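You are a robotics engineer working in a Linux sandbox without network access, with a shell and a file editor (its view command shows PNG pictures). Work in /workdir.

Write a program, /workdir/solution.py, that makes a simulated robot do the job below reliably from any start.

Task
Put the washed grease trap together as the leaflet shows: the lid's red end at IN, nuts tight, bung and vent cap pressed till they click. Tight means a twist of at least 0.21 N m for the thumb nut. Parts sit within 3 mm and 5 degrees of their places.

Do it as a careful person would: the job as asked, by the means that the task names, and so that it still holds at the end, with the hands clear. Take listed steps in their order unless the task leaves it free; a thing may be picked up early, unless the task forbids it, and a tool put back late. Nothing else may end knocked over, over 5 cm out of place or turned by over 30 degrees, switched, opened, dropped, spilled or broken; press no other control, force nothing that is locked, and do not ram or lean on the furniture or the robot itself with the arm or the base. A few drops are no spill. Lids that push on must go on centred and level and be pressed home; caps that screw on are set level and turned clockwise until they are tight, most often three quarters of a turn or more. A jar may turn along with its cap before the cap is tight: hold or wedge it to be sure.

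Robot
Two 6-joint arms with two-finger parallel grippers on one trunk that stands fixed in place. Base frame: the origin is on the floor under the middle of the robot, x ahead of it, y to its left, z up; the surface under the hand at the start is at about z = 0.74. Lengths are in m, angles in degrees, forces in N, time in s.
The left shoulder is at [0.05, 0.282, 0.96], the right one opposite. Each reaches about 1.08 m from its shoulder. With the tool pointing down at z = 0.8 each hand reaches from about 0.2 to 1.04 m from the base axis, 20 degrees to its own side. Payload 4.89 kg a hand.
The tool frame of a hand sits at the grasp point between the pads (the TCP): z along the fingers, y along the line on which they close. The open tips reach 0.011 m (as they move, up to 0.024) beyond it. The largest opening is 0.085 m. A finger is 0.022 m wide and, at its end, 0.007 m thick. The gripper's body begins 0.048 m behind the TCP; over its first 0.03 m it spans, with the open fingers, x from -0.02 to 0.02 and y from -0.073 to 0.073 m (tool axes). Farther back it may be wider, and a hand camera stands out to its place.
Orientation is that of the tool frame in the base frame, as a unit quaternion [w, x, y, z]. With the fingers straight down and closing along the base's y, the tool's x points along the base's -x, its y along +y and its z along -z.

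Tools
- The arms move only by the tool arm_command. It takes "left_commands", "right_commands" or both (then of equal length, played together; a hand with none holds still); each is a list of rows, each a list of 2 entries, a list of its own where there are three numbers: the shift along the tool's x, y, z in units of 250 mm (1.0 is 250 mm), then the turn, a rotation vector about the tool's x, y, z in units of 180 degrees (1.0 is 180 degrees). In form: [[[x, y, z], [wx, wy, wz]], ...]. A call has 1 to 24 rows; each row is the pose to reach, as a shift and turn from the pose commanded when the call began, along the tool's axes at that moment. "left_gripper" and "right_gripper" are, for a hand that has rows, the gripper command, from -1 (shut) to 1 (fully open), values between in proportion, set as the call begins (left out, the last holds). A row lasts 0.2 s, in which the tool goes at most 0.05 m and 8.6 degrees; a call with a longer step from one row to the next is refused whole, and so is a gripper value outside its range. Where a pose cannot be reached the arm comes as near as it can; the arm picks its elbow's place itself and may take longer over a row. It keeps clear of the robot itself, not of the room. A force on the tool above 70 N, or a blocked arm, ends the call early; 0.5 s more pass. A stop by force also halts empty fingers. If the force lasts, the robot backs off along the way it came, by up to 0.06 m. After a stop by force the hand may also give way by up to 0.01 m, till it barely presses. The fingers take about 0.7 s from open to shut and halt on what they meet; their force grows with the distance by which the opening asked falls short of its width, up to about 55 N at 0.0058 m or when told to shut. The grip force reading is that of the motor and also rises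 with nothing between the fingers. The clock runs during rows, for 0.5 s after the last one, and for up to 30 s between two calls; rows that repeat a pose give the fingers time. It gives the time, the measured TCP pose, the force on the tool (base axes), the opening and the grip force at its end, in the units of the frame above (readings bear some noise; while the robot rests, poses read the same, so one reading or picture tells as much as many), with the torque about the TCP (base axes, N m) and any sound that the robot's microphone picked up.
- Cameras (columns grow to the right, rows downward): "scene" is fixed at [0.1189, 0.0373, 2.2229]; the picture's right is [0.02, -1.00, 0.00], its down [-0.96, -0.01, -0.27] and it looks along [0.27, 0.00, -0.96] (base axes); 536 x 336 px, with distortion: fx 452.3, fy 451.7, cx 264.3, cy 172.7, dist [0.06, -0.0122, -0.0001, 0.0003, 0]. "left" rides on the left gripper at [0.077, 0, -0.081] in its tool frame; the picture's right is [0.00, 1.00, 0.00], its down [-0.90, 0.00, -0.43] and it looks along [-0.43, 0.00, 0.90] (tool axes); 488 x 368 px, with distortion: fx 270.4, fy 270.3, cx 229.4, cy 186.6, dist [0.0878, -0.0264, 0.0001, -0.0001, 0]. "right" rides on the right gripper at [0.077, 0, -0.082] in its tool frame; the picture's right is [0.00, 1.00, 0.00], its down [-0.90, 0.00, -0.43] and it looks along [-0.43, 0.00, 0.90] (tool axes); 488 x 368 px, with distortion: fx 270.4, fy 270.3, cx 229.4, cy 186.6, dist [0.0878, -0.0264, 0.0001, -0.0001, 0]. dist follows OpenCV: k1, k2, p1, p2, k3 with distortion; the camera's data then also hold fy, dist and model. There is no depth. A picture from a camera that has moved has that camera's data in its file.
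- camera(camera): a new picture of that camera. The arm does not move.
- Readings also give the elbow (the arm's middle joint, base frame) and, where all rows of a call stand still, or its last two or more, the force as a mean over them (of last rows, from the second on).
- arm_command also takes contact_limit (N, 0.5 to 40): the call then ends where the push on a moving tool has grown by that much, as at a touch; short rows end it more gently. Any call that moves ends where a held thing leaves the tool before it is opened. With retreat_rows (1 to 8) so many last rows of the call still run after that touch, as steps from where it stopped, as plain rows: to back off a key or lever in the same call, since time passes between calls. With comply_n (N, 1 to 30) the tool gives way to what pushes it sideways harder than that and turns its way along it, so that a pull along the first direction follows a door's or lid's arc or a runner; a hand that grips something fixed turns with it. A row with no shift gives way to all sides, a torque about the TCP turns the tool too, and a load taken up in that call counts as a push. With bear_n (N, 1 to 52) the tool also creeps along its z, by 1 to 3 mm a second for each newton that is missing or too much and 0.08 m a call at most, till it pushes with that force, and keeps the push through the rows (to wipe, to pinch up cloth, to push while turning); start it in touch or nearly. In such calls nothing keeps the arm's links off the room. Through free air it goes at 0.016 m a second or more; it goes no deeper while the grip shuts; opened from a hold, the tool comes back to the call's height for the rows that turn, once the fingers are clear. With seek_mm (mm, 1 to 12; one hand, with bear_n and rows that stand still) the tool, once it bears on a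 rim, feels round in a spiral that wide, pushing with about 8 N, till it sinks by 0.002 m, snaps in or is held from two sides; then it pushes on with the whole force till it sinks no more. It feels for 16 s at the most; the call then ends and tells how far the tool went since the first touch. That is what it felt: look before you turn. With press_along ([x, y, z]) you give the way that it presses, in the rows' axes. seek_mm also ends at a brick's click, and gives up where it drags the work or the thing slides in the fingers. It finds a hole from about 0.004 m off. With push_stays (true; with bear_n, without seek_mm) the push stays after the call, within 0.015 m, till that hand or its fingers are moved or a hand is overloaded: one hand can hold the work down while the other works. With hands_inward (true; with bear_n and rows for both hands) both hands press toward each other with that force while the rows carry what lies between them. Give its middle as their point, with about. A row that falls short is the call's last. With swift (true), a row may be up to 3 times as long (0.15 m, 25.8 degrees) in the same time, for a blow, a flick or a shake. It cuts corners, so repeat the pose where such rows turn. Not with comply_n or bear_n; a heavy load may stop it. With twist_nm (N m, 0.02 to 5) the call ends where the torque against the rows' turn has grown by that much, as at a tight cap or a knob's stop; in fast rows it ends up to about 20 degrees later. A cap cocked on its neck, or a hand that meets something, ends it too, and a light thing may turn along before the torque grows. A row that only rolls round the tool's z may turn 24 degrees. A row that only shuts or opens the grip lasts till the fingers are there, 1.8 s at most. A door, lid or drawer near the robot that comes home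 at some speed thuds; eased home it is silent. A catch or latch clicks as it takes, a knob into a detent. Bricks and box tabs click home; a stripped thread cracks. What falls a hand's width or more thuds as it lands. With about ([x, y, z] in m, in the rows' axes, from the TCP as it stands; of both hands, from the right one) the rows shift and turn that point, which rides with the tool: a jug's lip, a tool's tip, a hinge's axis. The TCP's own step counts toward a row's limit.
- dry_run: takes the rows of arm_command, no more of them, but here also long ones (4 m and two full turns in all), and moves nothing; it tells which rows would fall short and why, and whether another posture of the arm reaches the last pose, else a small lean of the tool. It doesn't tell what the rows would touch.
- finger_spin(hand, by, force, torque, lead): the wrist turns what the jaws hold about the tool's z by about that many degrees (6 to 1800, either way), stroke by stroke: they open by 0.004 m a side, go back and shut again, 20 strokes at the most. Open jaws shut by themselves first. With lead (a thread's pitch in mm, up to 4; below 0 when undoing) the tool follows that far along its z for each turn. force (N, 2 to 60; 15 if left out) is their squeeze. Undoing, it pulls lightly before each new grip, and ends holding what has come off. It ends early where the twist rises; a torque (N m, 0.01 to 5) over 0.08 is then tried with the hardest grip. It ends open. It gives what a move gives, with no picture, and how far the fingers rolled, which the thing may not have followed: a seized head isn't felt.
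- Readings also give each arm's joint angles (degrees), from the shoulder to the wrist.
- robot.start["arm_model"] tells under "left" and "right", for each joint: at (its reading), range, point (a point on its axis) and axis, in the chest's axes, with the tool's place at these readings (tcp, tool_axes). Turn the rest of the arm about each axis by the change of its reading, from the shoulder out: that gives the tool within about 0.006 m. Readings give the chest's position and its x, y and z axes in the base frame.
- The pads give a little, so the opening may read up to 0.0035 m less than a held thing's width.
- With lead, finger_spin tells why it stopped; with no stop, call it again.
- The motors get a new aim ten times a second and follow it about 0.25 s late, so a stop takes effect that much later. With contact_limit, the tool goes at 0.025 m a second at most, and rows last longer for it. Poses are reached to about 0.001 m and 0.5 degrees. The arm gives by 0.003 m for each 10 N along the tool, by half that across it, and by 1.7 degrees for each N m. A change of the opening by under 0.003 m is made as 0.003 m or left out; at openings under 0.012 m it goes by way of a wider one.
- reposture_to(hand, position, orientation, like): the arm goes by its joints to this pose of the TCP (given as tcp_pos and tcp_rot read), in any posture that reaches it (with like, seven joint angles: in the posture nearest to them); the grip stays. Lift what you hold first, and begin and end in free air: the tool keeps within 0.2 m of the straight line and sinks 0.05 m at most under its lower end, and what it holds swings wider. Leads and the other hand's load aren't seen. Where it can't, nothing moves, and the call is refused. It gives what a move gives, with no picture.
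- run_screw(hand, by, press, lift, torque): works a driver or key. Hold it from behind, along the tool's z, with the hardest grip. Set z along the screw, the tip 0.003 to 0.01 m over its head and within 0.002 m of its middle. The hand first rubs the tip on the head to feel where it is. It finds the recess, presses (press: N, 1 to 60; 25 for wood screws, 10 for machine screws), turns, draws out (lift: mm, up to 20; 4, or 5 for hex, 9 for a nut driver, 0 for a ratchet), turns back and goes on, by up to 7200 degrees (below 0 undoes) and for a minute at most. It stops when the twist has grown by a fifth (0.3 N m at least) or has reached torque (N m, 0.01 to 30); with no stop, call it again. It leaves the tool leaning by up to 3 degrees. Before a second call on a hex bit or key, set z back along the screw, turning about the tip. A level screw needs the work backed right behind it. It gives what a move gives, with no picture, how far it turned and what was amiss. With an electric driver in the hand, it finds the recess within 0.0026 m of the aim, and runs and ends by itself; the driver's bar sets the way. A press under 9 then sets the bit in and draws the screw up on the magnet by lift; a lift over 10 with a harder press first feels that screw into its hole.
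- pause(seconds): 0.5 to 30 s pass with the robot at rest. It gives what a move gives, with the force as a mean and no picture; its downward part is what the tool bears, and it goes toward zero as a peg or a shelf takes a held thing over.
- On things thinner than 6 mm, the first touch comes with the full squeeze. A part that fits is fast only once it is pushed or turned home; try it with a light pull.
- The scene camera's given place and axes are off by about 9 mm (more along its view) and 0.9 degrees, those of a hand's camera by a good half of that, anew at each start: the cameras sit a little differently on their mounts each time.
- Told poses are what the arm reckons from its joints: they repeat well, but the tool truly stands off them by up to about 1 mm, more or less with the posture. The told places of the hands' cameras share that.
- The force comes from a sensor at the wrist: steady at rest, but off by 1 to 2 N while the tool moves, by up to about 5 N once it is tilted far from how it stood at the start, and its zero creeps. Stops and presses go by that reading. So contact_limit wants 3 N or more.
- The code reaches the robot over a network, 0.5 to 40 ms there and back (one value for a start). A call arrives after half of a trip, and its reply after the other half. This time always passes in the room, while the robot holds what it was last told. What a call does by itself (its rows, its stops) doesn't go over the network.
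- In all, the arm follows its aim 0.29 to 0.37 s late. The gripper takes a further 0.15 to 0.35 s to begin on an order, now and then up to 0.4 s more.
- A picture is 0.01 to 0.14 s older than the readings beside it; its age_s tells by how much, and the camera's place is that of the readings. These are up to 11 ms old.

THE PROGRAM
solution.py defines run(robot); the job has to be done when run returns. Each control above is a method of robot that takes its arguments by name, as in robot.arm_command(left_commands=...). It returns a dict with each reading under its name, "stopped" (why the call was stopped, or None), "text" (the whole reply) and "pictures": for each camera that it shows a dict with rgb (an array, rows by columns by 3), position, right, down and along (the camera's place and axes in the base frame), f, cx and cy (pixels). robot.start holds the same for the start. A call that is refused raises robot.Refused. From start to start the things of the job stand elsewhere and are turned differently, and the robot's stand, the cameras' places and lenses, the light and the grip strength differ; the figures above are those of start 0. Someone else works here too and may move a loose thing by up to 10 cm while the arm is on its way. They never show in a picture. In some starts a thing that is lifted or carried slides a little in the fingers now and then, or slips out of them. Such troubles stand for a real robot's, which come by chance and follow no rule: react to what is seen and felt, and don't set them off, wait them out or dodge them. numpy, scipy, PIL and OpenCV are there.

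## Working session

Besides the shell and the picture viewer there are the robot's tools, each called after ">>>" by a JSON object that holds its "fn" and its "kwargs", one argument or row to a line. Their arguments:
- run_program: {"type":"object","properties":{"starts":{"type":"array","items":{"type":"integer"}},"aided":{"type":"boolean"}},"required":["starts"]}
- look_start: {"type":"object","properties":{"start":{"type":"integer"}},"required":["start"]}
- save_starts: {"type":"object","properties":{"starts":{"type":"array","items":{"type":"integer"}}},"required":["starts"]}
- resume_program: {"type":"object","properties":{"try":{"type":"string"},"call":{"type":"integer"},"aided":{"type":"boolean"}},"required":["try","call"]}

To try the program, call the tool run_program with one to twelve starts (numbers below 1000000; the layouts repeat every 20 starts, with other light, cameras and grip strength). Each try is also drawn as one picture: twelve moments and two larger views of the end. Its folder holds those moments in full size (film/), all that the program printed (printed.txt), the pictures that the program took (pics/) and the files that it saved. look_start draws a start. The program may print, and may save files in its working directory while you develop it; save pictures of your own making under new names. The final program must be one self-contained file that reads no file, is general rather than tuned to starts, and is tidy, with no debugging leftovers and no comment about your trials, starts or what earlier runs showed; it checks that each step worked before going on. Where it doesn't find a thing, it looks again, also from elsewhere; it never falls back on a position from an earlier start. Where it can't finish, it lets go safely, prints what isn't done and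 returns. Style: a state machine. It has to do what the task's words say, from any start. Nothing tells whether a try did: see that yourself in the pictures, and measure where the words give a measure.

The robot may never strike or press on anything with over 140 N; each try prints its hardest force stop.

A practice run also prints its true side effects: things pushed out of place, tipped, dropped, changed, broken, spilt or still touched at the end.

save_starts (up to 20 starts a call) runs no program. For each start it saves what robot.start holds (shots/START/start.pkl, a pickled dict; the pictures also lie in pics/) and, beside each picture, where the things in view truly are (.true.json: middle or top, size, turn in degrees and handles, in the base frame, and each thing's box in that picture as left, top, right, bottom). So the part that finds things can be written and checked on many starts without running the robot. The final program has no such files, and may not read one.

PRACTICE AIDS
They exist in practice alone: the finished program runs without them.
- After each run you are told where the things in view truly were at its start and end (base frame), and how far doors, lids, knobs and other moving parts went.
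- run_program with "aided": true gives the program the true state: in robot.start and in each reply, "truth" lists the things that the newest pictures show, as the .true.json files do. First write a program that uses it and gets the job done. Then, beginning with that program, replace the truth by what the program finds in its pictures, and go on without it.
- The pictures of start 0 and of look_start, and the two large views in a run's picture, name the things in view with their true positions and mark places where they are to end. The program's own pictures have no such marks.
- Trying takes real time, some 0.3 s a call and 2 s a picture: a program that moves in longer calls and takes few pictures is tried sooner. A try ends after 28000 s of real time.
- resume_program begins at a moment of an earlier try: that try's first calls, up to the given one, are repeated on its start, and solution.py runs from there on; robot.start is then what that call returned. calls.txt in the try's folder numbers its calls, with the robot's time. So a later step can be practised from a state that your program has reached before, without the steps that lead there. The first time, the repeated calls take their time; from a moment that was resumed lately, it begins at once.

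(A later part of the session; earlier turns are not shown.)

```bash
cd /workdir; sed -n 1,300p src/70_job.py
```

```text
# ---------------------------------------------------------------------------------------------
# The job
# ---------------------------------------------------------------------------------------------

@dataclass(frozen=True)
class Step:
    """One part and its seat. Heights are those of the part's foot in the tank's frame."""
    label: str
    kind: Kind
    seat: tuple
    entry: float                # where a part that is off the mark meets the rim
    inside: float               # once it is this low, it has found its way in
    top: float                  # the height of its top when it is home
    press: float = 0.0          # the most force that it may need to go home
    clicks: bool = False
    press_opening: float = 0.0
    lead_in: float = 0.0        # how far towards OUT it enters, clear of the end wall


STEPS = (
    Step("standpipe on the outlet stub", PIPE, (0.095, 0.0, 0.034), 0.0553, 0.0528, 0.098, 50.0, press_opening=0.029),
    Step("hood on the standpipe", HOOD, (0.095, 0.0, 0.058), 0.098, 0.085, 0.106),
    Step("weir in the middle slot", WEIR, (0.0, 0.0, 0.004), RIM_TOP, 0.11, 0.134),
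    Step("baffle in the slot towards OUT", BAFFLE, (0.045, 0.0, 0.004), RIM_TOP, 0.11, 0.134),
    Step("baffle in the slot towards IN", BAFFLE, (-0.045, 0.0, 0.004), RIM_TOP, 0.11, 0.134),
    Step("basket on its ledges", BASKET, (-0.0998, 0.0, 0.040), RIM_TOP, 0.11, 0.1345, lead_in=0.004),
    Step("lid with its red end at IN", LID, (0.0, 0.0, LID_SEAT), STUD_TOP, 0.151, 0.1895),
    *(Step(f"thumb nut {n} tight", NUT, (x, y, 0.151), STUD_TOP, 0.1545, 0.161) for n, (x, y) in enumerate(STUDS, 1)),
    Step("bung clicked in", BUNG, (-0.1, 0.0, 0.138), 0.1445, 0.1415, 0.159, 50.0, True, 0.02),
    Step("vent cap clicked on", CAP, (0.1, 0.0, 0.145), 0.161, 0.155, 0.170, 50.0, True),
)
NUT_PITCH_MM, NUT_TORQUE = 1.0, 0.3
HEIGHT_TOLERANCE = 0.0027
TRAVEL = 1.0
MOST_SETBACKS = 5
SURVEY_POSTS = {"left": (((-0.09, 0.1, 0.59), 0.0), ((-0.19, 0.1, 0.62), -15.0)),
                "right": (((-0.19, -0.32, 0.62), -15.0), ((-0.09, -0.32, 0.59), 0.0))}
SURVEY_SHIFTS = ((0.0, 0.0, 0.0), (-0.02, 0.1, 0.0), (-0.02, -0.1, 0.0), (0.1, 0.0, -0.03))
SLIDES = (0.0, 0.005, 0.01, 0.015)
HEADROOM = 0.02
SEATED = {HOOD: 0.012, WEIR: 0.018, BAFFLE: 0.018, BASKET: 0.012, LID: 0.005}
PROBE_PATTERN = [np.zeros(3)] + [radius * rot("z", angle)[:, 0] for radius, angles in (
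    (0.0014, (0, 180, 90, 270)), (0.0028, (0, 180, 45, 225, 135, 315, 90, 270)), (0.0045, (0, 180))) for angle in angles]


class State(enum.Enum):
    FIND_TANK = enum.auto()
    NEXT_STEP = enum.auto()
    SURVEY = enum.auto()
    APPROACH = enum.auto()
    GRIP = enum.auto()
    CARRY = enum.auto()
    INSERT = enum.auto()
    TIGHTEN = enum.auto()
    CHECK = enum.auto()
    RECOVER = enum.auto()
    INSPECT = enum.auto()
    PUT_BACK = enum.auto()
    WITHDRAW = enum.auto()
    END = enum.auto()


class Job:
    """The state machine. Each state is the method of the same name and returns the next state."""

    def __init__(self, robot):
        chest = Frame(robot.start["chest position"], np.array(robot.start["chest axes"]).T)
        self.robot = robot
        self.arms = [Arm(robot, hand, chest) for hand in HANDS]
        self.tank = None            # the tank, once it is found
        self.loose = []             # the parts that wait on the table, as last seen
        self.todo = list(STEPS)
        self.thing = None           # the part in work
        self.plan = None
        self.bad_plans = []         # those that have failed in this step
        self.held = None            # the part's frame in the tool's, while it is in the hand
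        self.target = None          # its frame in the tank's when it is home
        self.taken_at = None        # the tool frame at which it was picked off the table
        self.placed = False         # whether it has been let go at its seat
        self.excess = 0.0           # how far it then stood too high
        self.clicked = False
        self.setbacks = 0
        self.surveys = 0
        self.failed_state = None

    def run(self):
        state = State.FIND_TANK
        while state is not State.END:
            try:
                state = getattr(self, state.name.lower())()
            except (Setback, self.robot.Refused) as setback:
                print(f"{self.step.label if self.todo else 'at the end'}: {setback}")
                state = self.after_setback(state, setback)
        for step in self.todo:
            print(f"not done: {step.label}")
        if not self.todo:
            print("the grease trap is put together")

    def after_setback(self, state, setback):
        self.setbacks += 1
        if isinstance(setback, Lost):
            self.held, self.placed = None, False
        elif self.plan and not self.placed and "not where" not in str(setback):
            self.bad_plans.append(self.plan)
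        if state is State.WITHDRAW:
            return State.END
        if state not in (State.RECOVER, State.PUT_BACK):
            self.failed_state = state
        return State.RECOVER if self.setbacks <= MOST_SETBACKS + 2 else State.WITHDRAW

    @property
    def step(self):
        return self.todo[0]

    @property
    def seat(self):
        return self.tank.frame @ Frame(self.step.seat)

    @property
    def lid_is_on(self):
        return all(step.kind is not LID for step in self.todo)

    def obstacles(self, but=None):
        on_top = ([Thing(LID, self.tank.frame.raised(LID_SEAT))] if self.lid_is_on
                  else [Thing(STUD, self.tank.frame @ Frame((x, y, 0.0))) for x, y in STUDS])
        return [self.tank] + on_top + [thing for thing in self.loose if thing is not but]

    def use(self, arm):
        """Makes this the working arm; the other one waits out of the way."""
        for other in self.arms:
            if other is not arm:
                self.park(other)
        self.arm = arm
        return arm

    @staticmethod
    def park(arm):
        if np.linalg.norm(arm.tool.p - PARKING[arm.name].p) > 0.02:
            arm.rise(TRAVEL)
            arm.move(PARKING[arm.name])

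    def travel(self, goal, height=TRAVEL, opening=None):
        """Takes the empty working hand over everything on the table to a pose."""
        self.arm.rise(TRAVEL)
        self.arm.reach(goal.at_height(max(height, goal.p[2])), opening=opening)
        if goal.p[2] < height:
            self.arm.descend(goal.p[2])
            self.arm.reach(goal)

    def look_from(self, tool):
        self.travel(tool, TRAVEL + 0.05, FULL_OPEN)
        return self.arm.look()

    def survey_views(self, arm):
        """Wide pictures of this arm's half of the table, from another spot each time round."""
        self.use(arm)
        middle = self.tank.frame.p if self.tank else np.array([0.61, 0.16, TABLE])
        views = []
        for post, pitch in SURVEY_POSTS[arm.name]:
            camera = middle + post + SURVEY_SHIFTS[self.surveys % len(SURVEY_SHIFTS)]
            camera[0] = np.clip(camera[0], 0.27, 0.6)
            views.append(self.look_from(tool_at(camera, 0.0, pitch) @ Frame(-CAMERA_IN_TOOL.p)))
        return views

    def can_do(self, arm, tools, height):
        """Whether this arm can come down to each of the tool frames in turn, with the other one parked."""
        self.use(arm)
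        way = [arm.tool.at_height(max(arm.tool.p[2], TRAVEL))]
        for tool in tools:
            way += [tool.at_height(height), tool, tool.at_height(height)]
        return arm.can_follow(way[:-1])

    # -- finding things ---------------------------------------------------------------------------

    def find_tank(self):
        """Finds the tank and, from its rim, how each hand's camera sits on its mount."""
        views = []
        for arm in self.arms:
            arm.mount[:] = 0.0
            wide = self.survey_views(arm)
            if not views:
                places = Search(wide, pixel=0.004).places(TANK, 0.6, 1)
                if not places:
                    self.surveys += 1
                    raise Setback("the tank is not in sight")
                frame = places[0][1]
            frame, close = self.calibrate(arm, frame, wide)
            views += wide + close
        self.tank = Thing(TANK, frame)
        self.take_stock(views)
        return State.NEXT_STEP

    def calibrate(self, arm, frame, wide):
        tools = [arm.viewpoint(frame((0.0, 0.0, RIM_TOP)), 0.265, yaw, -5.0) for yaw in (-75.0, 0.0, 75.0)]
        close = [self.look_from(tool) for tool in tools if tool]
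        slack, mount_slack = leeway(0.01, 0.01, yaw=2.0), leeway(0.006, 0.006, 0.01, 0.7, 0.7, 0.7)
        frame = fit(close + wide, gasket_outline, frame, slack, (30, 22, 16, 11, 7, 5, 3), mount_slack).frame
        ways = [frame @ Frame.upright((0.0, 0.0, 0.0), turn) for turn in (0.0, 180.0)]
        stubs = [fit(close, stub_outline, way, leeway(0.002, 0.002), (4, 3, 2)).score for way in ways]
        frame = ways[int(np.argmax(stubs))]
        frame = fit(close + wide, empty_tank_outline, frame, slack, (4, 3, 2, 2), mount_slack).frame
        agreement = [fit([view], gasket_outline, frame, leeway(1e-4, 1e-4), (2,)).score for view in close]
        if len(close) < 2 or min(agreement) < 0.6 or max(stubs) < min(stubs) + 0.25:
            self.surveys += 1
            raise Setback("the pictures of the tank do not agree")
        return frame, close

    def still_needed(self, kind):
        return sum(step.kind is kind for step in self.todo)

    def take_stock(self, views):
        """Replaces the list of loose parts by what these views show."""
        for view in views:
            view.hide(self.tank.frame(box_corners((-0.155, 0.155), (-0.103, 0.103), (0.135, 0.15))))
            view.hide(self.tank.frame(box_corners((-0.14, 0.14), (-0.085, 0.085), (0.0, 0.14))))
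        search = Search(views)
        self.loose = []
        for kind in (LID, BASKET, RACK, BUNG, HOOD, PIPE, NUT, CAP):
            found = []
            for score, frame in search.places(kind, 0.25, 8 if not kind.period else 2, turn=5.0):
                if any(thing.covers(frame.p, 0.01 * (thing.kind in (TANK, RACK))) for thing in [self.tank] + self.loose):
                    continue
                if kind.outline:
                    fits = sorted((settle_on([view], kind, frame, (4, 3, 2)) for view in views),
                                  key=lambda result: result.score * (result.count > 30))
                    score, frame = score * np.mean([result.score for result in fits[-2:]]), fits[-1].frame
                found.append((score, frame))
            found.sort(key=lambda candidate: -candidate[0])
            wanted = 1 if kind is RACK else self.still_needed(kind)
            self.loose += [Thing(kind, frame) for score, frame in found[:wanted] if score > 0.3]
        if self.still_needed(BAFFLE):
            self.find_plates()

    def find_plates(self):
        """Looks at the rack from two sides, so that the weir's low shoulders tell it from the baffles."""
        rack = next((thing for thing in self.loose if thing.kind is RACK), None)
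        if rack is None:
            return
        target = rack.frame((0.0, 0.0, 0.11))
        arm = self.use(min(self.arms, key=lambda arm: np.linalg.norm(target - arm.chain.base) - 0.15 * (arm is self.arm)))
        swing = 15.0 * (self.surveys % 3 - 1) if self.surveys else 0.0
        tools = [arm.viewpoint(target, 0.27, yaw + swing) for yaw in (-50.0, 50.0)]
        views = [self.look_from(tool) for tool in tools if tool]
        search = Search(views, target[:2] + [[-0.16], [0.16]], 0.0015)
        for kind in (BAFFLE, WEIR):
            fits = [settle_on(views, kind, frame, (4, 3, 2)) for _, frame in search.places(kind, 0.6, 4, turn=1.5)]
            fits.sort(key=lambda result: -result.score)
            self.loose += [Thing(kind, result.frame) for result in fits[:self.still_needed(kind)] if result.score > 0.7]
        plates = [thing.frame.p[:2] for thing in self.loose if thing.kind in (WEIR, BAFFLE)]
        if len(plates) == 3:
            rack.frame.p[:2] = np.mean(plates, axis=0)

    def survey(self):
        """Looks over the whole table again."""
        self.surveys += 1
        views = [view for arm in self.near_arms() for view in self.survey_views(arm)]
        self.follow_tank(views)
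        self.take_stock(views)
        if not any(thing.kind is self.step.kind for thing in self.loose):
            raise Setback(f"the {self.step.kind.name} is not in sight")
        return State.APPROACH

    def follow_tank(self, views):
        """Measures the tank, or the lid on it, anew; where it has been moved it is searched for."""
        kind, lift = (LID, LID_SEAT) if self.lid_is_on else (TANK, 0.0)
        last = self.tank.frame.raised(lift)
        result = settle_on(views, kind, last)
        if result.score < 0.5:
            places = Search(views, last.p[:2] + [[-0.35], [0.35]], 0.004).places(kind, 0.4, 1, last.p[2])
            for _, frame in places:
                turn = 180.0 if kind is TANK and abs(wrap(frame.yaw - last.yaw)) > 90.0 else 0.0
                result = settle_on(views, kind, frame @ Frame.upright((0.0, 0.0, 0.0), turn))
        if result.score < 0.5:
            raise Setback("the tank is not where it was")
        self.tank.frame = result.frame.raised(-lift)

    # -- taking a part ----------------------------------------------------------------------------

    def next_step(self):
        self.setbacks, self.bad_plans, self.plan = 0, [], None
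        self.placed = self.clicked = False
        return State.APPROACH if self.todo else State.WITHDRAW

    def choose(self):
        """Picks the part, the hand and the grip for this step."""
        def cost(option):
            plan = option[0]
            failures = sum(bad.arm is plan.arm and abs(wrap(bad.yaw - plan.yaw)) < 30.0 for bad in self.bad_plans)
            return plan.cost + 3.0 * (plan.arm is not self.arm) + 10.0 * failures

        things = [self.thing] if self.placed else [thing for thing in self.loose if thing.kind is self.step.kind]
        options = [(plan, thing) for thing in things for plan in plans(self.arms, thing, self.seat, self.obstacles(thing))]
        for plan, thing in sorted(options, key=cost)[:10]:
            if self.can_do(plan.arm, plan.way, carry_height(thing.kind)):
                self.plan, self.thing = plan, thing
                return
        raise Setback("neither hand can take it there")

    def approach(self):
```

```bash
cd /workdir; sed -n 300,600p src/70_job.py; cat dev/h_log.py
```

```text
    def approach(self):
        kind = self.step.kind
        if not self.placed and not any(thing.kind is kind for thing in self.loose):
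            return State.SURVEY
        self.choose()
        arm = self.use(self.plan.arm)
        if kind is LID and not self.placed:
            self.travel(tool_at(self.seat.p, self.plan.release.yaw + self.plan.yaw - self.thing.frame.yaw)
                        .at_height(carry_height(LID)), opening=FULL_OPEN)
            self.follow_tank([arm.look()])
        self.travel(grip_on(self.thing, self.plan.yaw, self.plan.pitch).raised(HOVER), opening=kind.opening)
        self.refind(arm.look())
        return State.GRIP

    def refind(self, view):
        """Measures the part from near, and turns the planned grip with it."""
        result = settle_on([view], self.thing.kind, self.thing.frame, (12, 8, 5, 3, 2))
        if result.score < (0.42 if self.setbacks else 0.55):
            raise Setback(f"the {self.thing.kind.name} is not where it was")
        self.plan.yaw += wrap(result.frame.yaw - self.thing.frame.yaw)
        self.thing.frame = result.frame

    def grip(self):
        arm, kind = self.arm, self.step.kind
        tool = grip_on(self.thing, self.plan.yaw, self.plan.pitch)
        arm.reach(tool.raised(kind.size[2] - kind.grip_height + 0.034), within=0.001)
        arm.descend(tool.p[2])
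        arm.reach(tool)
        self.check_between_fingers()
        arm.grasp()
        if abs(arm.width - kind.grip_width) > 0.003:
            raise Setback("the fingers did not close on it")
        yaw = self.thing.frame.yaw if kind.period else self.plan.yaw
        if kind.period:
            yaw += wrap(2.0 * (self.plan.yaw - kind.grip_turn - yaw)) / 2.0
        self.held = arm.measured.inv() @ Frame.upright(self.thing.frame.p, yaw)
        self.held.p[1] = 0.0
        turn = self.plan.release.yaw - self.tank.frame.yaw
        self.target = Frame.upright(self.step.seat, 180.0 * round(turn / 180.0) if kind.period else turn)
        if not self.placed:
            self.taken_at = arm.measured
            self.loose.remove(self.thing)
        self.placed = False
        return State.CARRY

    def check_between_fingers(self):
        result = settle_on([self.arm.look()], self.thing.kind, self.thing.frame, (8, 5, 3, 3))
        if result.score < 0.3:
            raise Setback(f"the {self.thing.kind.name} is not between the fingers")

    # -- setting it in ----------------------------------------------------------------------------

    def release_tool(self):
        """The tool frame that brings the part, as it is held, to its seat."""
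        return self.tank.frame @ self.target @ self.held.inv()

    def carry(self):
        arm, kind = self.arm, self.step.kind
        height = carry_height(kind)
        arm.rise(height, step=0.015)
        above = self.release_tool().at_height(height)
        ways = [Frame(above.p, arm.tool.R), above] if kind is LID else [above]
        arm.reach(*ways, step=0.03, turn=6.0)
        view = arm.look()
        self.measure_hold(view)
        if kind is not LID:
            view.hide(Thing(kind, view.tool @ self.held).corners())
            self.follow_tank([view])
        return State.INSERT

    def measure_hold(self, view):
        """Measures where the part sits in the hand, in case it has slid."""
        kind = self.step.kind
        if abs(self.arm.width - kind.grip_width) > 0.003:
            raise Lost("it is no longer in the fingers")
        plate = kind in (WEIR, BAFFLE)
        slack = {BASKET: leeway(0.001, 0.003, 0.004, 1.0, 0.5, 0.5), LID: leeway(0.002, 0.001, 0.004, 0.5, 1.0, 0.5)
                 }.get(kind, leeway(0.001, 0.003) if plate else leeway(0.001, 0.001, 0.004))
        fits = {slide: fit([view], kind.outline, (view.tool @ self.held).raised(-slide), slack, (9, 6, 4, 3, 2))
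                for slide in ((0.0,) if plate else SLIDES)}
        result = fits[max(fits, key=lambda slide: fits[slide].score - 6.0 * slide)]
        if result.score > 0.5:
            self.held = view.tool.inv() @ result.frame

    def tool_height(self, foot):
        """The TCP's height at which the held part's foot is this high in the tank."""
        return self.release_tool().p[2] + foot - self.step.seat[2]

    def foot_height(self):
        return self.arm.measured.p[2] - self.tool_height(0.0)

    def insert(self):
        arm, step = self.arm, self.step
        arm.sounds = ""
        free = self.enter_between_walls() if step.kind in (WEIR, BAFFLE, BASKET) else self.enter_by_pattern()
        bottom = step.seat[2]
        for _ in range(6):
            arm.feel_down(self.tool_height(bottom - 0.012), 7.0)
            if self.foot_height() < bottom + SEATED.get(step.kind, 1.0):
                break
            ease = 0.0003 * (arm.load - free)[0] * (1.0, 1.0, 0.0)
            if step.kind is BASKET and self.foot_height() < 0.07:
                ease = ease - 0.001 * self.tank.frame.R[:, 0]
            arm.move(arm.tool.shifted(ease + 0.003 * UP))
        else:
            raise Setback("it sticks on its way down")
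        if step.press and abs(self.plan.pitch) < 5.0:
            arm.press(20.0, free, self.tool_height(bottom - 0.003))
            arm.back_off(0.0)
        self.clicked = "snap" in arm.sounds
        self.placed, self.excess = True, 0.0
        self.let_go()
        return State.TIGHTEN if step.kind is NUT else State.CHECK

    def hold_over_entry(self, shift, gap, measure):
        """Holds the part `gap` over the rim that it has to pass, and gives the load that the hand then feels."""
        def aim():
            return self.release_tool().shifted(shift).at_height(self.tool_height(self.step.entry + gap))

        if measure:
            self.arm.reach(aim().at_height(max(aim().p[2], self.arm.tool.p[2])))
            self.arm.descend(aim().p[2])
            self.measure_hold(self.arm.look())
        self.arm.reach(aim(), within=0.0007)
        return self.arm.load

    def enter_between_walls(self):
        """Lowers a long part into the tank; the torque at a touch tells which of its ends is on the rim."""
        arm, step, axes = self.arm, self.step, self.tank.frame.R
        across, stride, last_side = 0.0, 0.002, 0.0
        for attempt in range(10):
            free = self.hold_over_entry(axes @ (step.lead_in, across, 0.0), HEADROOM, attempt == 0)
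            if arm.feel_down(self.tool_height(step.entry - 0.008), 3.0, 0.002):
                arm.press(3.0, free, self.tool_height(step.entry - 0.008))
            if self.foot_height() < step.entry - 0.006:
                arm.feel_down(self.tool_height(step.inside - 0.003), 5.0)
                if self.foot_height() < step.inside:
                    arm.reach(arm.tool.shifted(-step.lead_in * axes[:, 0]))
                    return free
                arm.press(3.0, free, self.tool_height(step.inside))
            side = np.sign((arm.load - free)[1] @ axes[:, 0])
            stride *= 0.6 if side == -last_side else 1.0
            across, last_side = across - side * stride, side
            arm.back_off(0.005)
        raise Setback("it does not go in")

    def enter_by_pattern(self):
        """Lowers a part onto its stub, studs or hole, and tries places around the aim if it does not drop in."""
        arm, step = self.arm, self.step
        for attempt, shift in enumerate(PROBE_PATTERN):
            shift = rot("z", tool_angles(arm.tool)[0]) @ shift
            free = self.hold_over_entry(shift, HEADROOM if attempt < 2 else 0.008, attempt in (0, 1, 5))
            if arm.feel_down(self.tool_height(step.inside - 0.003), 4.0, 0.002):
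                arm.press(6.0, free, self.tool_height(step.inside))
            if self.foot_height() < step.inside:
                return free
            arm.back_off(0.005)
        raise Setback("it does not go in")

    def let_go(self):
        self.arm.set_fingers(self.step.kind.release_opening)
        self.held = None
        self.arm.back_off(0.04)

    def come_over(self, point, opening, yaws, **options):
        """Brings the fingers of the working hand, if it can, to just over a point; gives the tool frame that meets it."""
        working = self.arm
        for arm, tool in touches(self.near_arms(), self.step.kind, point, opening, yaws, self.obstacles(), **options):
            hover = tool.raised(0.035)
            if self.can_do(arm, [tool], TRAVEL):
                if arm is working and np.linalg.norm((arm.tool.p - tool.p)[:2]) < 0.03 \
                        and abs(wrap(tool_angles(arm.tool)[0] - tool_angles(tool)[0])) < 20.0:
                    arm.rise(hover.p[2])
                    arm.reach(hover, opening=opening)
                else:
                    self.travel(hover, opening=opening)
                return tool
        raise Setback("neither hand can come down on it")

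    def near_arms(self):
        return sorted(self.arms, key=lambda arm: arm is not self.arm)

    def tighten(self):
        """Grips the nut upright on its stud and turns it down until the twist rises."""
        nut = self.seat
        tool = self.come_over(nut((0.0, 0.0, NUT.grip_height)), NUT.opening, np.arange(0.0, 360.0, 15.0),
                              pitches=(0.0,), offset=lambda *_: np.zeros(3))
        arm = self.arm
        result = fit([arm.look()], nut_outline, nut, leeway(0.002, 0.002, 0.002))
        tool = Frame((result.frame if result.score > 0.5 else nut)((0.0, 0.0, NUT.grip_height)), tool.R)
        arm.reach(tool.raised(0.016), within=0.0007)
        arm.feel_down(tool.p[2], 6.0)
        arm.set_fingers(0.0)
        if arm.width < NUT.grip_width - 0.004:
            arm.set_fingers(NUT.opening)
            raise Lost("the nut is not on its stud")
        for _ in range(4):
            stop = arm.spin(1080.0, NUT_TORQUE, NUT_PITCH_MM)
            if stop:
                break
        arm.set_fingers(NUT.opening)
        arm.move(arm.tool.raised(0.03))
        if "rose to the torque" not in (stop or ""):
            raise Setback(f"the nut did not come tight ({stop})")
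        return State.CHECK

    def check(self):
        """Feels for the part's top with the finger tips, and presses a push fit home."""
        step = self.step
        top = self.seat.at_height(TABLE + step.top)
        yaws = self.tank.frame.yaw + step.kind.grip_turn + np.arange(0.0, 360.0, 180.0 if step.kind.period else 15.0)
        tool = self.come_over(top.p, step.press_opening, yaws)
        arm = self.arm
        free, arm.sounds = arm.load, ""
        if not arm.feel_down(tool.p[2] - 0.006, 4.0):
            raise Lost(f"the {step.kind.name} is not at its seat")
        arm.press(step.press if step.press and not self.clicked else 4.0, free, tool.p[2] - 0.006)
        self.clicked = self.clicked or "snap" in arm.sounds
        self.excess = arm.measured.p[2] - tool.p[2]
        arm.back_off(0.03)
        if abs(self.excess) > HEIGHT_TOLERANCE:
            raise Setback(f"it stands {1000.0 * self.excess:.0f} mm over its seat")
        if step.clicks and not self.clicked:
            raise Setback("it has not clicked")
        print(f"done: {step.label}")
        self.todo.pop(0)
        return State.NEXT_STEP

    # -- setbacks and the end ---------------------------------------------------------------------

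    def recover(self):
        if self.held is not None:
            return State.CARRY if self.setbacks % 3 and self.setbacks < MOST_SETBACKS else State.PUT_BACK
        if self.failed_state in (State.GRIP, State.TIGHTEN):
            self.arm.set_fingers(self.step.kind.opening)
        self.arm.rise(TRAVEL, step=0.025)
        if self.setbacks >= MOST_SETBACKS:
            return State.WITHDRAW
        return State.FIND_TANK if self.tank is None else State.INSPECT if self.placed else State.SURVEY

    def inspect(self):
        """Measures the tank anew for a part that is at its seat but not home: it is tried again or taken out."""
        over = self.tank.frame((0.0, 0.0, RIM_TOP))
        tools = [self.arm.viewpoint(over, 0.27, yaw) for yaw in (-40.0, 40.0)]
        self.follow_tank([self.look_from(tool) for tool in tools if tool] or self.survey_views(self.arm))
        if self.step.kind is NUT:
            return State.TIGHTEN
        if self.excess < HEIGHT_TOLERANCE or self.setbacks % 2:
            return State.CHECK
        self.thing = Thing(self.step.kind, self.seat.raised(self.excess))
        self.excess = 0.0
        return State.APPROACH

    def put_back(self):
        """Sets the held part down where it was taken from."""
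        arm, height = self.arm, carry_height(self.step.kind)
        arm.rise(height, step=0.015)
        arm.reach(Frame(arm.tool.p, self.taken_at.R), self.taken_at.at_height(height), self.taken_at.raised(0.045),
                  within=0.0007, step=0.03)
        for _ in range(2):
            arm.feel_down(self.taken_at.p[2] - 0.005, 5.0)
        self.let_go()
        return State.RECOVER

    def withdraw(self):
        if self.held is not None:
            self.arm.feel_down(TABLE + self.step.kind.grip_height - 0.005, 5.0)
            self.let_go()
        for arm in self.arms:
            self.park(arm)
        return State.END


def run(robot):
    Job(robot).run()

# ---- development logging ----
import pickle, time as _time, traceback
np.set_printoptions(precision=1,suppress=True,linewidth=170)
SKIP=globals().get('SKIP',())
class Spy:
    def __init__(s,r): s.r=r; s.start=r.start; s.Refused=r.Refused; s.t=0; s.truth=[]; s.pics=[]
    def __getattr__(s,n):
        f=getattr(s.r,n)
        def call(**k):
            o=f(**k); s.t=o.get('t',s.t)
            if n=='camera': s.truth=o.get('truth',[])
            if n=='dry_run': s.dry=o['text'][:200]
            if o.get('stopped') and 'as much as' not in o['stopped'] and n!='finger_spin': log('   STOP',o['stopped'][:150],o.get('heard',''))
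            elif 'thud' in str(o.get('heard','')) or 'crack' in str(o.get('heard','')): log('   HEARD',o['heard'])
            return o
        return call
LOG=[]
def log(*a): LOG.append(f'[{SPY.t:.0f}] '+' '.join(str(x) for x in a))
_print=print
def print(*a):
    log('##',*a)
    if not a[0].startswith(('done','not done')): _print(f'[{SPY.t:.0f}]',*a)
TN={TANK:'grease trap tank',PIPE:'standpipe',HOOD:'pipe hood',WEIR:'weir plate',BAFFLE:'baffle plate',BASKET:'scrap basket',LID:'grease trap lid',NUT:'thumb nut',BUNG:'inspection bung',CAP:'vent cap'}
_fit=fit
def fit(views,shape,frame,freedom,*a,**k):
    r=_fit(views,shape,frame,freedom,*a,**k)
    if JOB.verbose:
        kind=next((q for q in TN if q.outline is shape),None); e=''
        c=[t for t in SPY.truth if kind and t['name']==TN[kind]]
        if c:
            m=r.frame((0,0,kind.size[2]/2)); t=min(c,key=lambda t:np.linalg.norm(m-t['centre']))
            e=f"err {views[0].tool.R.T@(m-t['centre'])*1e3}"+(f" {wrap(2*(r.frame.yaw-t['yaw']))/2:.1f}" if kind.period else '')+(f" tilt {t['tilt']}" if t['tilt'] else '')
        log(f'   fit {shape.__name__[:-8]} {r.score:.2f}/{r.count} d={frame.local(r.frame.p)*1e3} {wrap(r.frame.yaw-frame.yaw):.1f}',e)
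        views[0].fits=getattr(views[0],'fits',[])+[(shape.__name__,r.frame.p,r.frame.R)]
    return r
def _wrap(cls,name,after=None,before=None):
    f=getattr(cls,name)
    def g(s,*a,**k):
        if before: before(s,*a,**k)
        o=f(s,*a,**k)
        if after: after(s,o,*a,**k)
        return o
    setattr(cls,name,g)
def where(a):
    return f"{(JOB.tank.frame.local(a.measured.p)*1e3)} F={a.load[0]@JOB.tank.frame.R} T={a.load[1]@JOB.tank.frame.R*100}"
_wrap(Arm,'feel_down',lambda s,o,z,l,*a:log('   feel',o,where(s)) if JOB.tank and (o or JOB.now=='insert') else None)
_wrap(Arm,'press',lambda s,o,f,*a:log('   press',f,where(s),s.sounds.strip()))
_wrap(Arm,'can_follow',lambda s,o,g:None if o else log('   dry run refuses',s.name,SPY.dry))
_wrap(Arm,'spin',lambda s,o,*a:log('   spin',s.reading.get('fingers rolled'),o,where(s)))
_wrap(Arm,'reach',lambda s,o,*g,**k:log('   reached',(s.measured.p-g[-1].p)*1e3) if 0 else None)
def _look(s,o):
    o.state=JOB.now; o.hand=s.name; o.t=SPY.t; o.truth=SPY.truth; SPY.pics.append(o)
_wrap(Arm,'look',_look)
def _state(n):
    def b(s): s.now=n; s.verbose=n not in('find_tank','survey'); log(n,s.step.label if s.todo and n=='approach' else '')
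    return b
for _s in State:
    if _s is not State.END: _wrap(Job,_s.name.lower(),before=_state(_s.name.lower()))
_wrap(Job,'choose',lambda s,o:log('   plan',s.plan.arm.name,f'yaw {s.plan.yaw:.0f} pitch {s.plan.pitch} cost {s.plan.cost:.0f}'))
_wrap(Job,'take_stock',lambda s,o,v:log('   stock',[(t.kind.name[:5],*np.round(t.frame.p[:2]*1e3).astype(int).tolist()) for t in s.loose]))
_wrap(Job,'calibrate',lambda s,o,a,*r:log('   mount',a.mount*([1e3]*3+[57.3]*3),o[0].p*1e3,round(o[0].yaw,1)))
def run(robot):
    global SPY,JOB
    SPY=Spy(robot); JOB=Job(SPY); JOB.verbose=False; JOB.now=''
    JOB.todo=[s for s in JOB.todo if not any(k in s.label for k in SKIP)]
    try: JOB.run()
    except Exception: _print(traceback.format_exc()[-900:])
    finally:
        open('log.txt','w').write('\n'.join(LOG)+'\n')
        out=[]
        for v in SPY.pics:
            d=dict(vars(v)); d['light']=cv2.imencode('.png',(255*d['light']**(1/GAMMA)+.5).astype(np.uint8))[1]; d['free']=cv2.imencode('.png',d['free'])[1]
            for k in('told','tool'): d[k]=(d[k].p,d[k].R)
            out.append(d)
        pickle.dump(out,open('views.pkl','wb'))
```

```bash
cd /workdir; cat dev/t9.py; cat dev/ed.py; cat dev/common.py; cat dev/lg.py; ls runs | tail -40; df -h . | tail -1
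```

```text
from common import *
import json,time
TN={'grease trap tank':TANK,'baffle holder':RACK,'standpipe':PIPE,'pipe hood':HOOD,'weir plate':WEIR,'baffle plate':BAFFLE,'scrap basket':BASKET,'grease trap lid':LID,'thumb nut':NUT,'inspection bung':BUNG,'vent cap':CAP}
class Rb: pass
def truth_of(s):
    th=[];seen=[]
    for c in('scene','left','right'):
        j=json.load(open(f'../shots/{s}/pics/000_{c}.true.json')); j=j if isinstance(j,list) else j['things']
        for t in j:
            if t['name'] in TN and t['centre'] not in seen: seen.append(t['centre']); k=TN[t['name']]; th.append(Thing(k,Frame.upright(t['centre'][:2]+[TABLE+k.foot],t['yaw'])))
    return th
def job_of(s):
    r=Rb(); r.start=pickle.load(open(f'../shots/{s}/start.pkl','rb')); J=Job(r); th=truth_of(s)
    J.tank=[t for t in th if t.kind is TANK][0]; J.loose=[t for t in th if t.kind is not TANK]; return J
if __name__=='__main__':
  for s in map(int,sys.argv[1:]):
    J=job_of(s); o=[]; t0=time.time()
    while J.todo:
        st=J.step; k=st.kind; e=k.name[-4:]+':'
        try:
            if not any(t.kind is k for t in J.loose): e+='?'
            else:
                J.choose(); pl=J.plan; J.loose.remove(J.thing); J.arm=pl.arm; e+=f"{pl.arm.name[0]}{int(pl.pitch) or ''}({pl.cost:.0f})"
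            if k is NUT:
                a,t=touch_plan(J.near_arms(),NUT,J.seat((0,0,NUT.grip_height)),NUT.opening,np.arange(0.,360,15),J.obstacles(),(0.,),lambda *_:np.zeros(3))
                if a is not J.arm: e+='*'
            yaws=J.tank.frame.yaw+k.grip_turn+np.arange(0.,360,180. if k.period else 15.)
            a,t=touch_plan(J.near_arms(),k,J.seat.at_height(TABLE+st.top).p,st.press_opening,yaws,J.obstacles())
            if a is not J.arm or abs(tool_angles(t)[1])>1: e+=f'[{a.name[0]}{tool_angles(t)[1]:.0f}]'
        except Setback as x: e+='FAIL '+str(x)[:25]
        o.append(e); J.todo.pop(0)
    print(s,' '.join(o),f'{time.time()-t0:.0f}s',flush=True)
import os
os.chdir('/workdir')
H='src/10_head.py';V='src/20_view.py';K='src/30_parts.py';S='src/40_search.py';A='src/50_arm.py';P='src/60_plan.py';J='src/70_job.py';L='dev/h_log.py'
def sub(p,old,new,cnt=1):
    s=open(p).read(); assert s.count(old)>=1,(p,old[:70]); open(p,'w').write(s.replace(old,new,cnt))
def between(p,a,b,new):
    s=open(p).read(); i=s.index(a); j=s.index(b,i); open(p,'w').write(s[:i]+new+s[j:])
import sys,glob,pickle
sys.path.insert(0,'/workdir/dev')
from core import *
def datasets(only=None):
    for f in sorted(glob.glob('/workdir/runs/00[45]_*/data.pkl')):
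        s=int(f.split('start')[1].split('/')[0])
        if only and s not in only: continue
        yield s,pickle.load(open(f,'rb'))
def meas(e):
    w,x,y,z=e['rot']; return Frame(e['tcp'],Rotation.from_quat([x,y,z,w]).as_matrix())
def told_mount(D,h):
    ms=[meas(e).inv()@View.told_place(e['pic']) for e in D['data'] if e['hand']==h]
    return Frame(np.mean([m.p for m in ms],0),Rotation.from_matrix([m.R for m in ms]).mean().as_matrix()),ms
def views(D,mounts,tag,hand=None):
    out=[]
    for e in D['data']:
        if (e['tag']==tag or e['tag'].startswith(tag+'#')) and hand in(None,e['hand']):
            tm=D.setdefault('tm'+e['hand'],None) or told_mount(D,e['hand'])[0]; D['tm'+e['hand']]=tm
            v=View(e['pic'],mounts[e['hand']],View.told_place(e['pic'])@tm.inv(),e['width']); v.e=e; out.append(v)
    return out
def true(D,name,k=0):
    t=D['truth'][name][k]; return Frame.upright(t['centre'][:2]+[TABLE],t['yaw'])
def draw(v,items,sc=2,crop=None,showmask=True):
    im=cv2.resize(np.clip(255*v.light**0.38,0,255).astype(np.uint8),None,fx=sc,fy=sc,interpolation=cv2.INTER_CUBIC)
    if showmask:
        c,_=cv2.findContours(cv2.resize(v.free,None,fx=sc,fy=sc,interpolation=0),cv2.RETR_LIST,1); cv2.drawContours(im,c,-1,(255,0,255),1)
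    allp=[]
    for shape,frame in items:
        m=match(v,shape,frame,2); uv=v.project(frame(m.points)); ok=(abs(m.misses(frame))<1)&(m.weights>0.3); allp.append(uv)
        for p,o in zip(uv,ok): cv2.circle(im,tuple(np.round(((p+.5)*sc-.5)*16).astype(int)),14,(0,255,0) if o else (255,0,0),-1,cv2.LINE_AA,4)
    if crop:
        P=np.vstack(allp); c=((P.min(0)+P.max(0))/2*sc) if len(P) else np.array(im.shape[1::-1])/2
        im=cv2.getRectSubPix(im,crop,tuple(map(float,np.round(c))))
    return im[::-1,::-1].copy()
def sheet(ims,cols,out='/workdir/dev/a.png'):
    ims=list(ims)
    while len(ims)%cols: ims.append(ims[0]*0)
    cv2.imwrite(out,np.vstack([np.hstack(ims[k:k+cols]) for k in range(0,len(ims),cols)])[...,::-1])
np.set_printoptions(precision=2,suppress=True,linewidth=170)
def load(run):
    out=[]
    for d in pickle.load(open(f'/workdir/runs/{run}/views.pkl','rb')):
        v=View.__new__(View); v.__dict__.update(d)
        old=d['light'].ndim==3
        v.light=((d['light'] if old else cv2.imdecode(d['light'],1)).astype(np.float32)/255)**GAMMA
        if not old: v.free=cv2.imdecode(d['free'],0)
        v.told=Frame(*d['told']); v.tool=Frame(*d['tool']); out.append(v)
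    return out
def fits_of(v): return [(globals()[n],Frame(p,R)) for n,p,R in getattr(v,'fits',[])]
def unmask(v,margin=3):
    v.free=np.zeros(v.light.shape[:2],np.uint8); v.free[3:-3,3:-3]=1
    for piece in finger_hulls(v.width): v.hide(v.tool(piece),margin)
    return v
import sys,re
run=sys.argv[1]; a=float(sys.argv[2]) if len(sys.argv)>2 else 0; b=float(sys.argv[3]) if len(sys.argv)>3 else 1e9
L=open(f'/workdir/runs/{run}/log.txt').read().splitlines(); out=[]; best=None
for l in L:
    m=re.match(r'\[(\d+)\] *(.*)',l)
    if not m or not a<=int(m[1])<=b: continue
    s=re.sub(r' +',' ',m[2]).replace('[ ','[').replace(' ]',']').replace('-0. ','0 ').replace('-0.]','0]').replace('. ',' ').replace('.]',']').strip()
    if s in('next_step','grip','carry','insert','check','tighten') or s.startswith('## done'): continue
    if s.startswith('fit') and out and out[-1][0]==m[1] and out[-1][1].split()[:2]==s.split()[:2]:
        if float(s.split()[2].split('/')[0])>float(out[-1][1].split()[2].split('/')[0])+.03: out[-1]=(m[1],s+' *')
        continue
    out.append((m[1],s))
for t,s in out: print(t,s[:150])
012_start318
012_start319
013_start321
013_start329
014_start120
014_start140
014_start20
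014_start240
014_start307
014_start322
014_start323
014_start324
014_start330
014_start334
014_start335
014_start337
015_start307
016_start120
016_start140
016_start20
016_start335
016_start341
016_start343
016_start346
016_start347
016_start350
016_start353
017_start335
018_start335
019_start335
020_start120
020_start140
020_start20
020_start335
020_start341
020_start343
020_start346
020_start347
020_start353
020_start355
/dev/vda        252G  3.4G   78G   5% /
```

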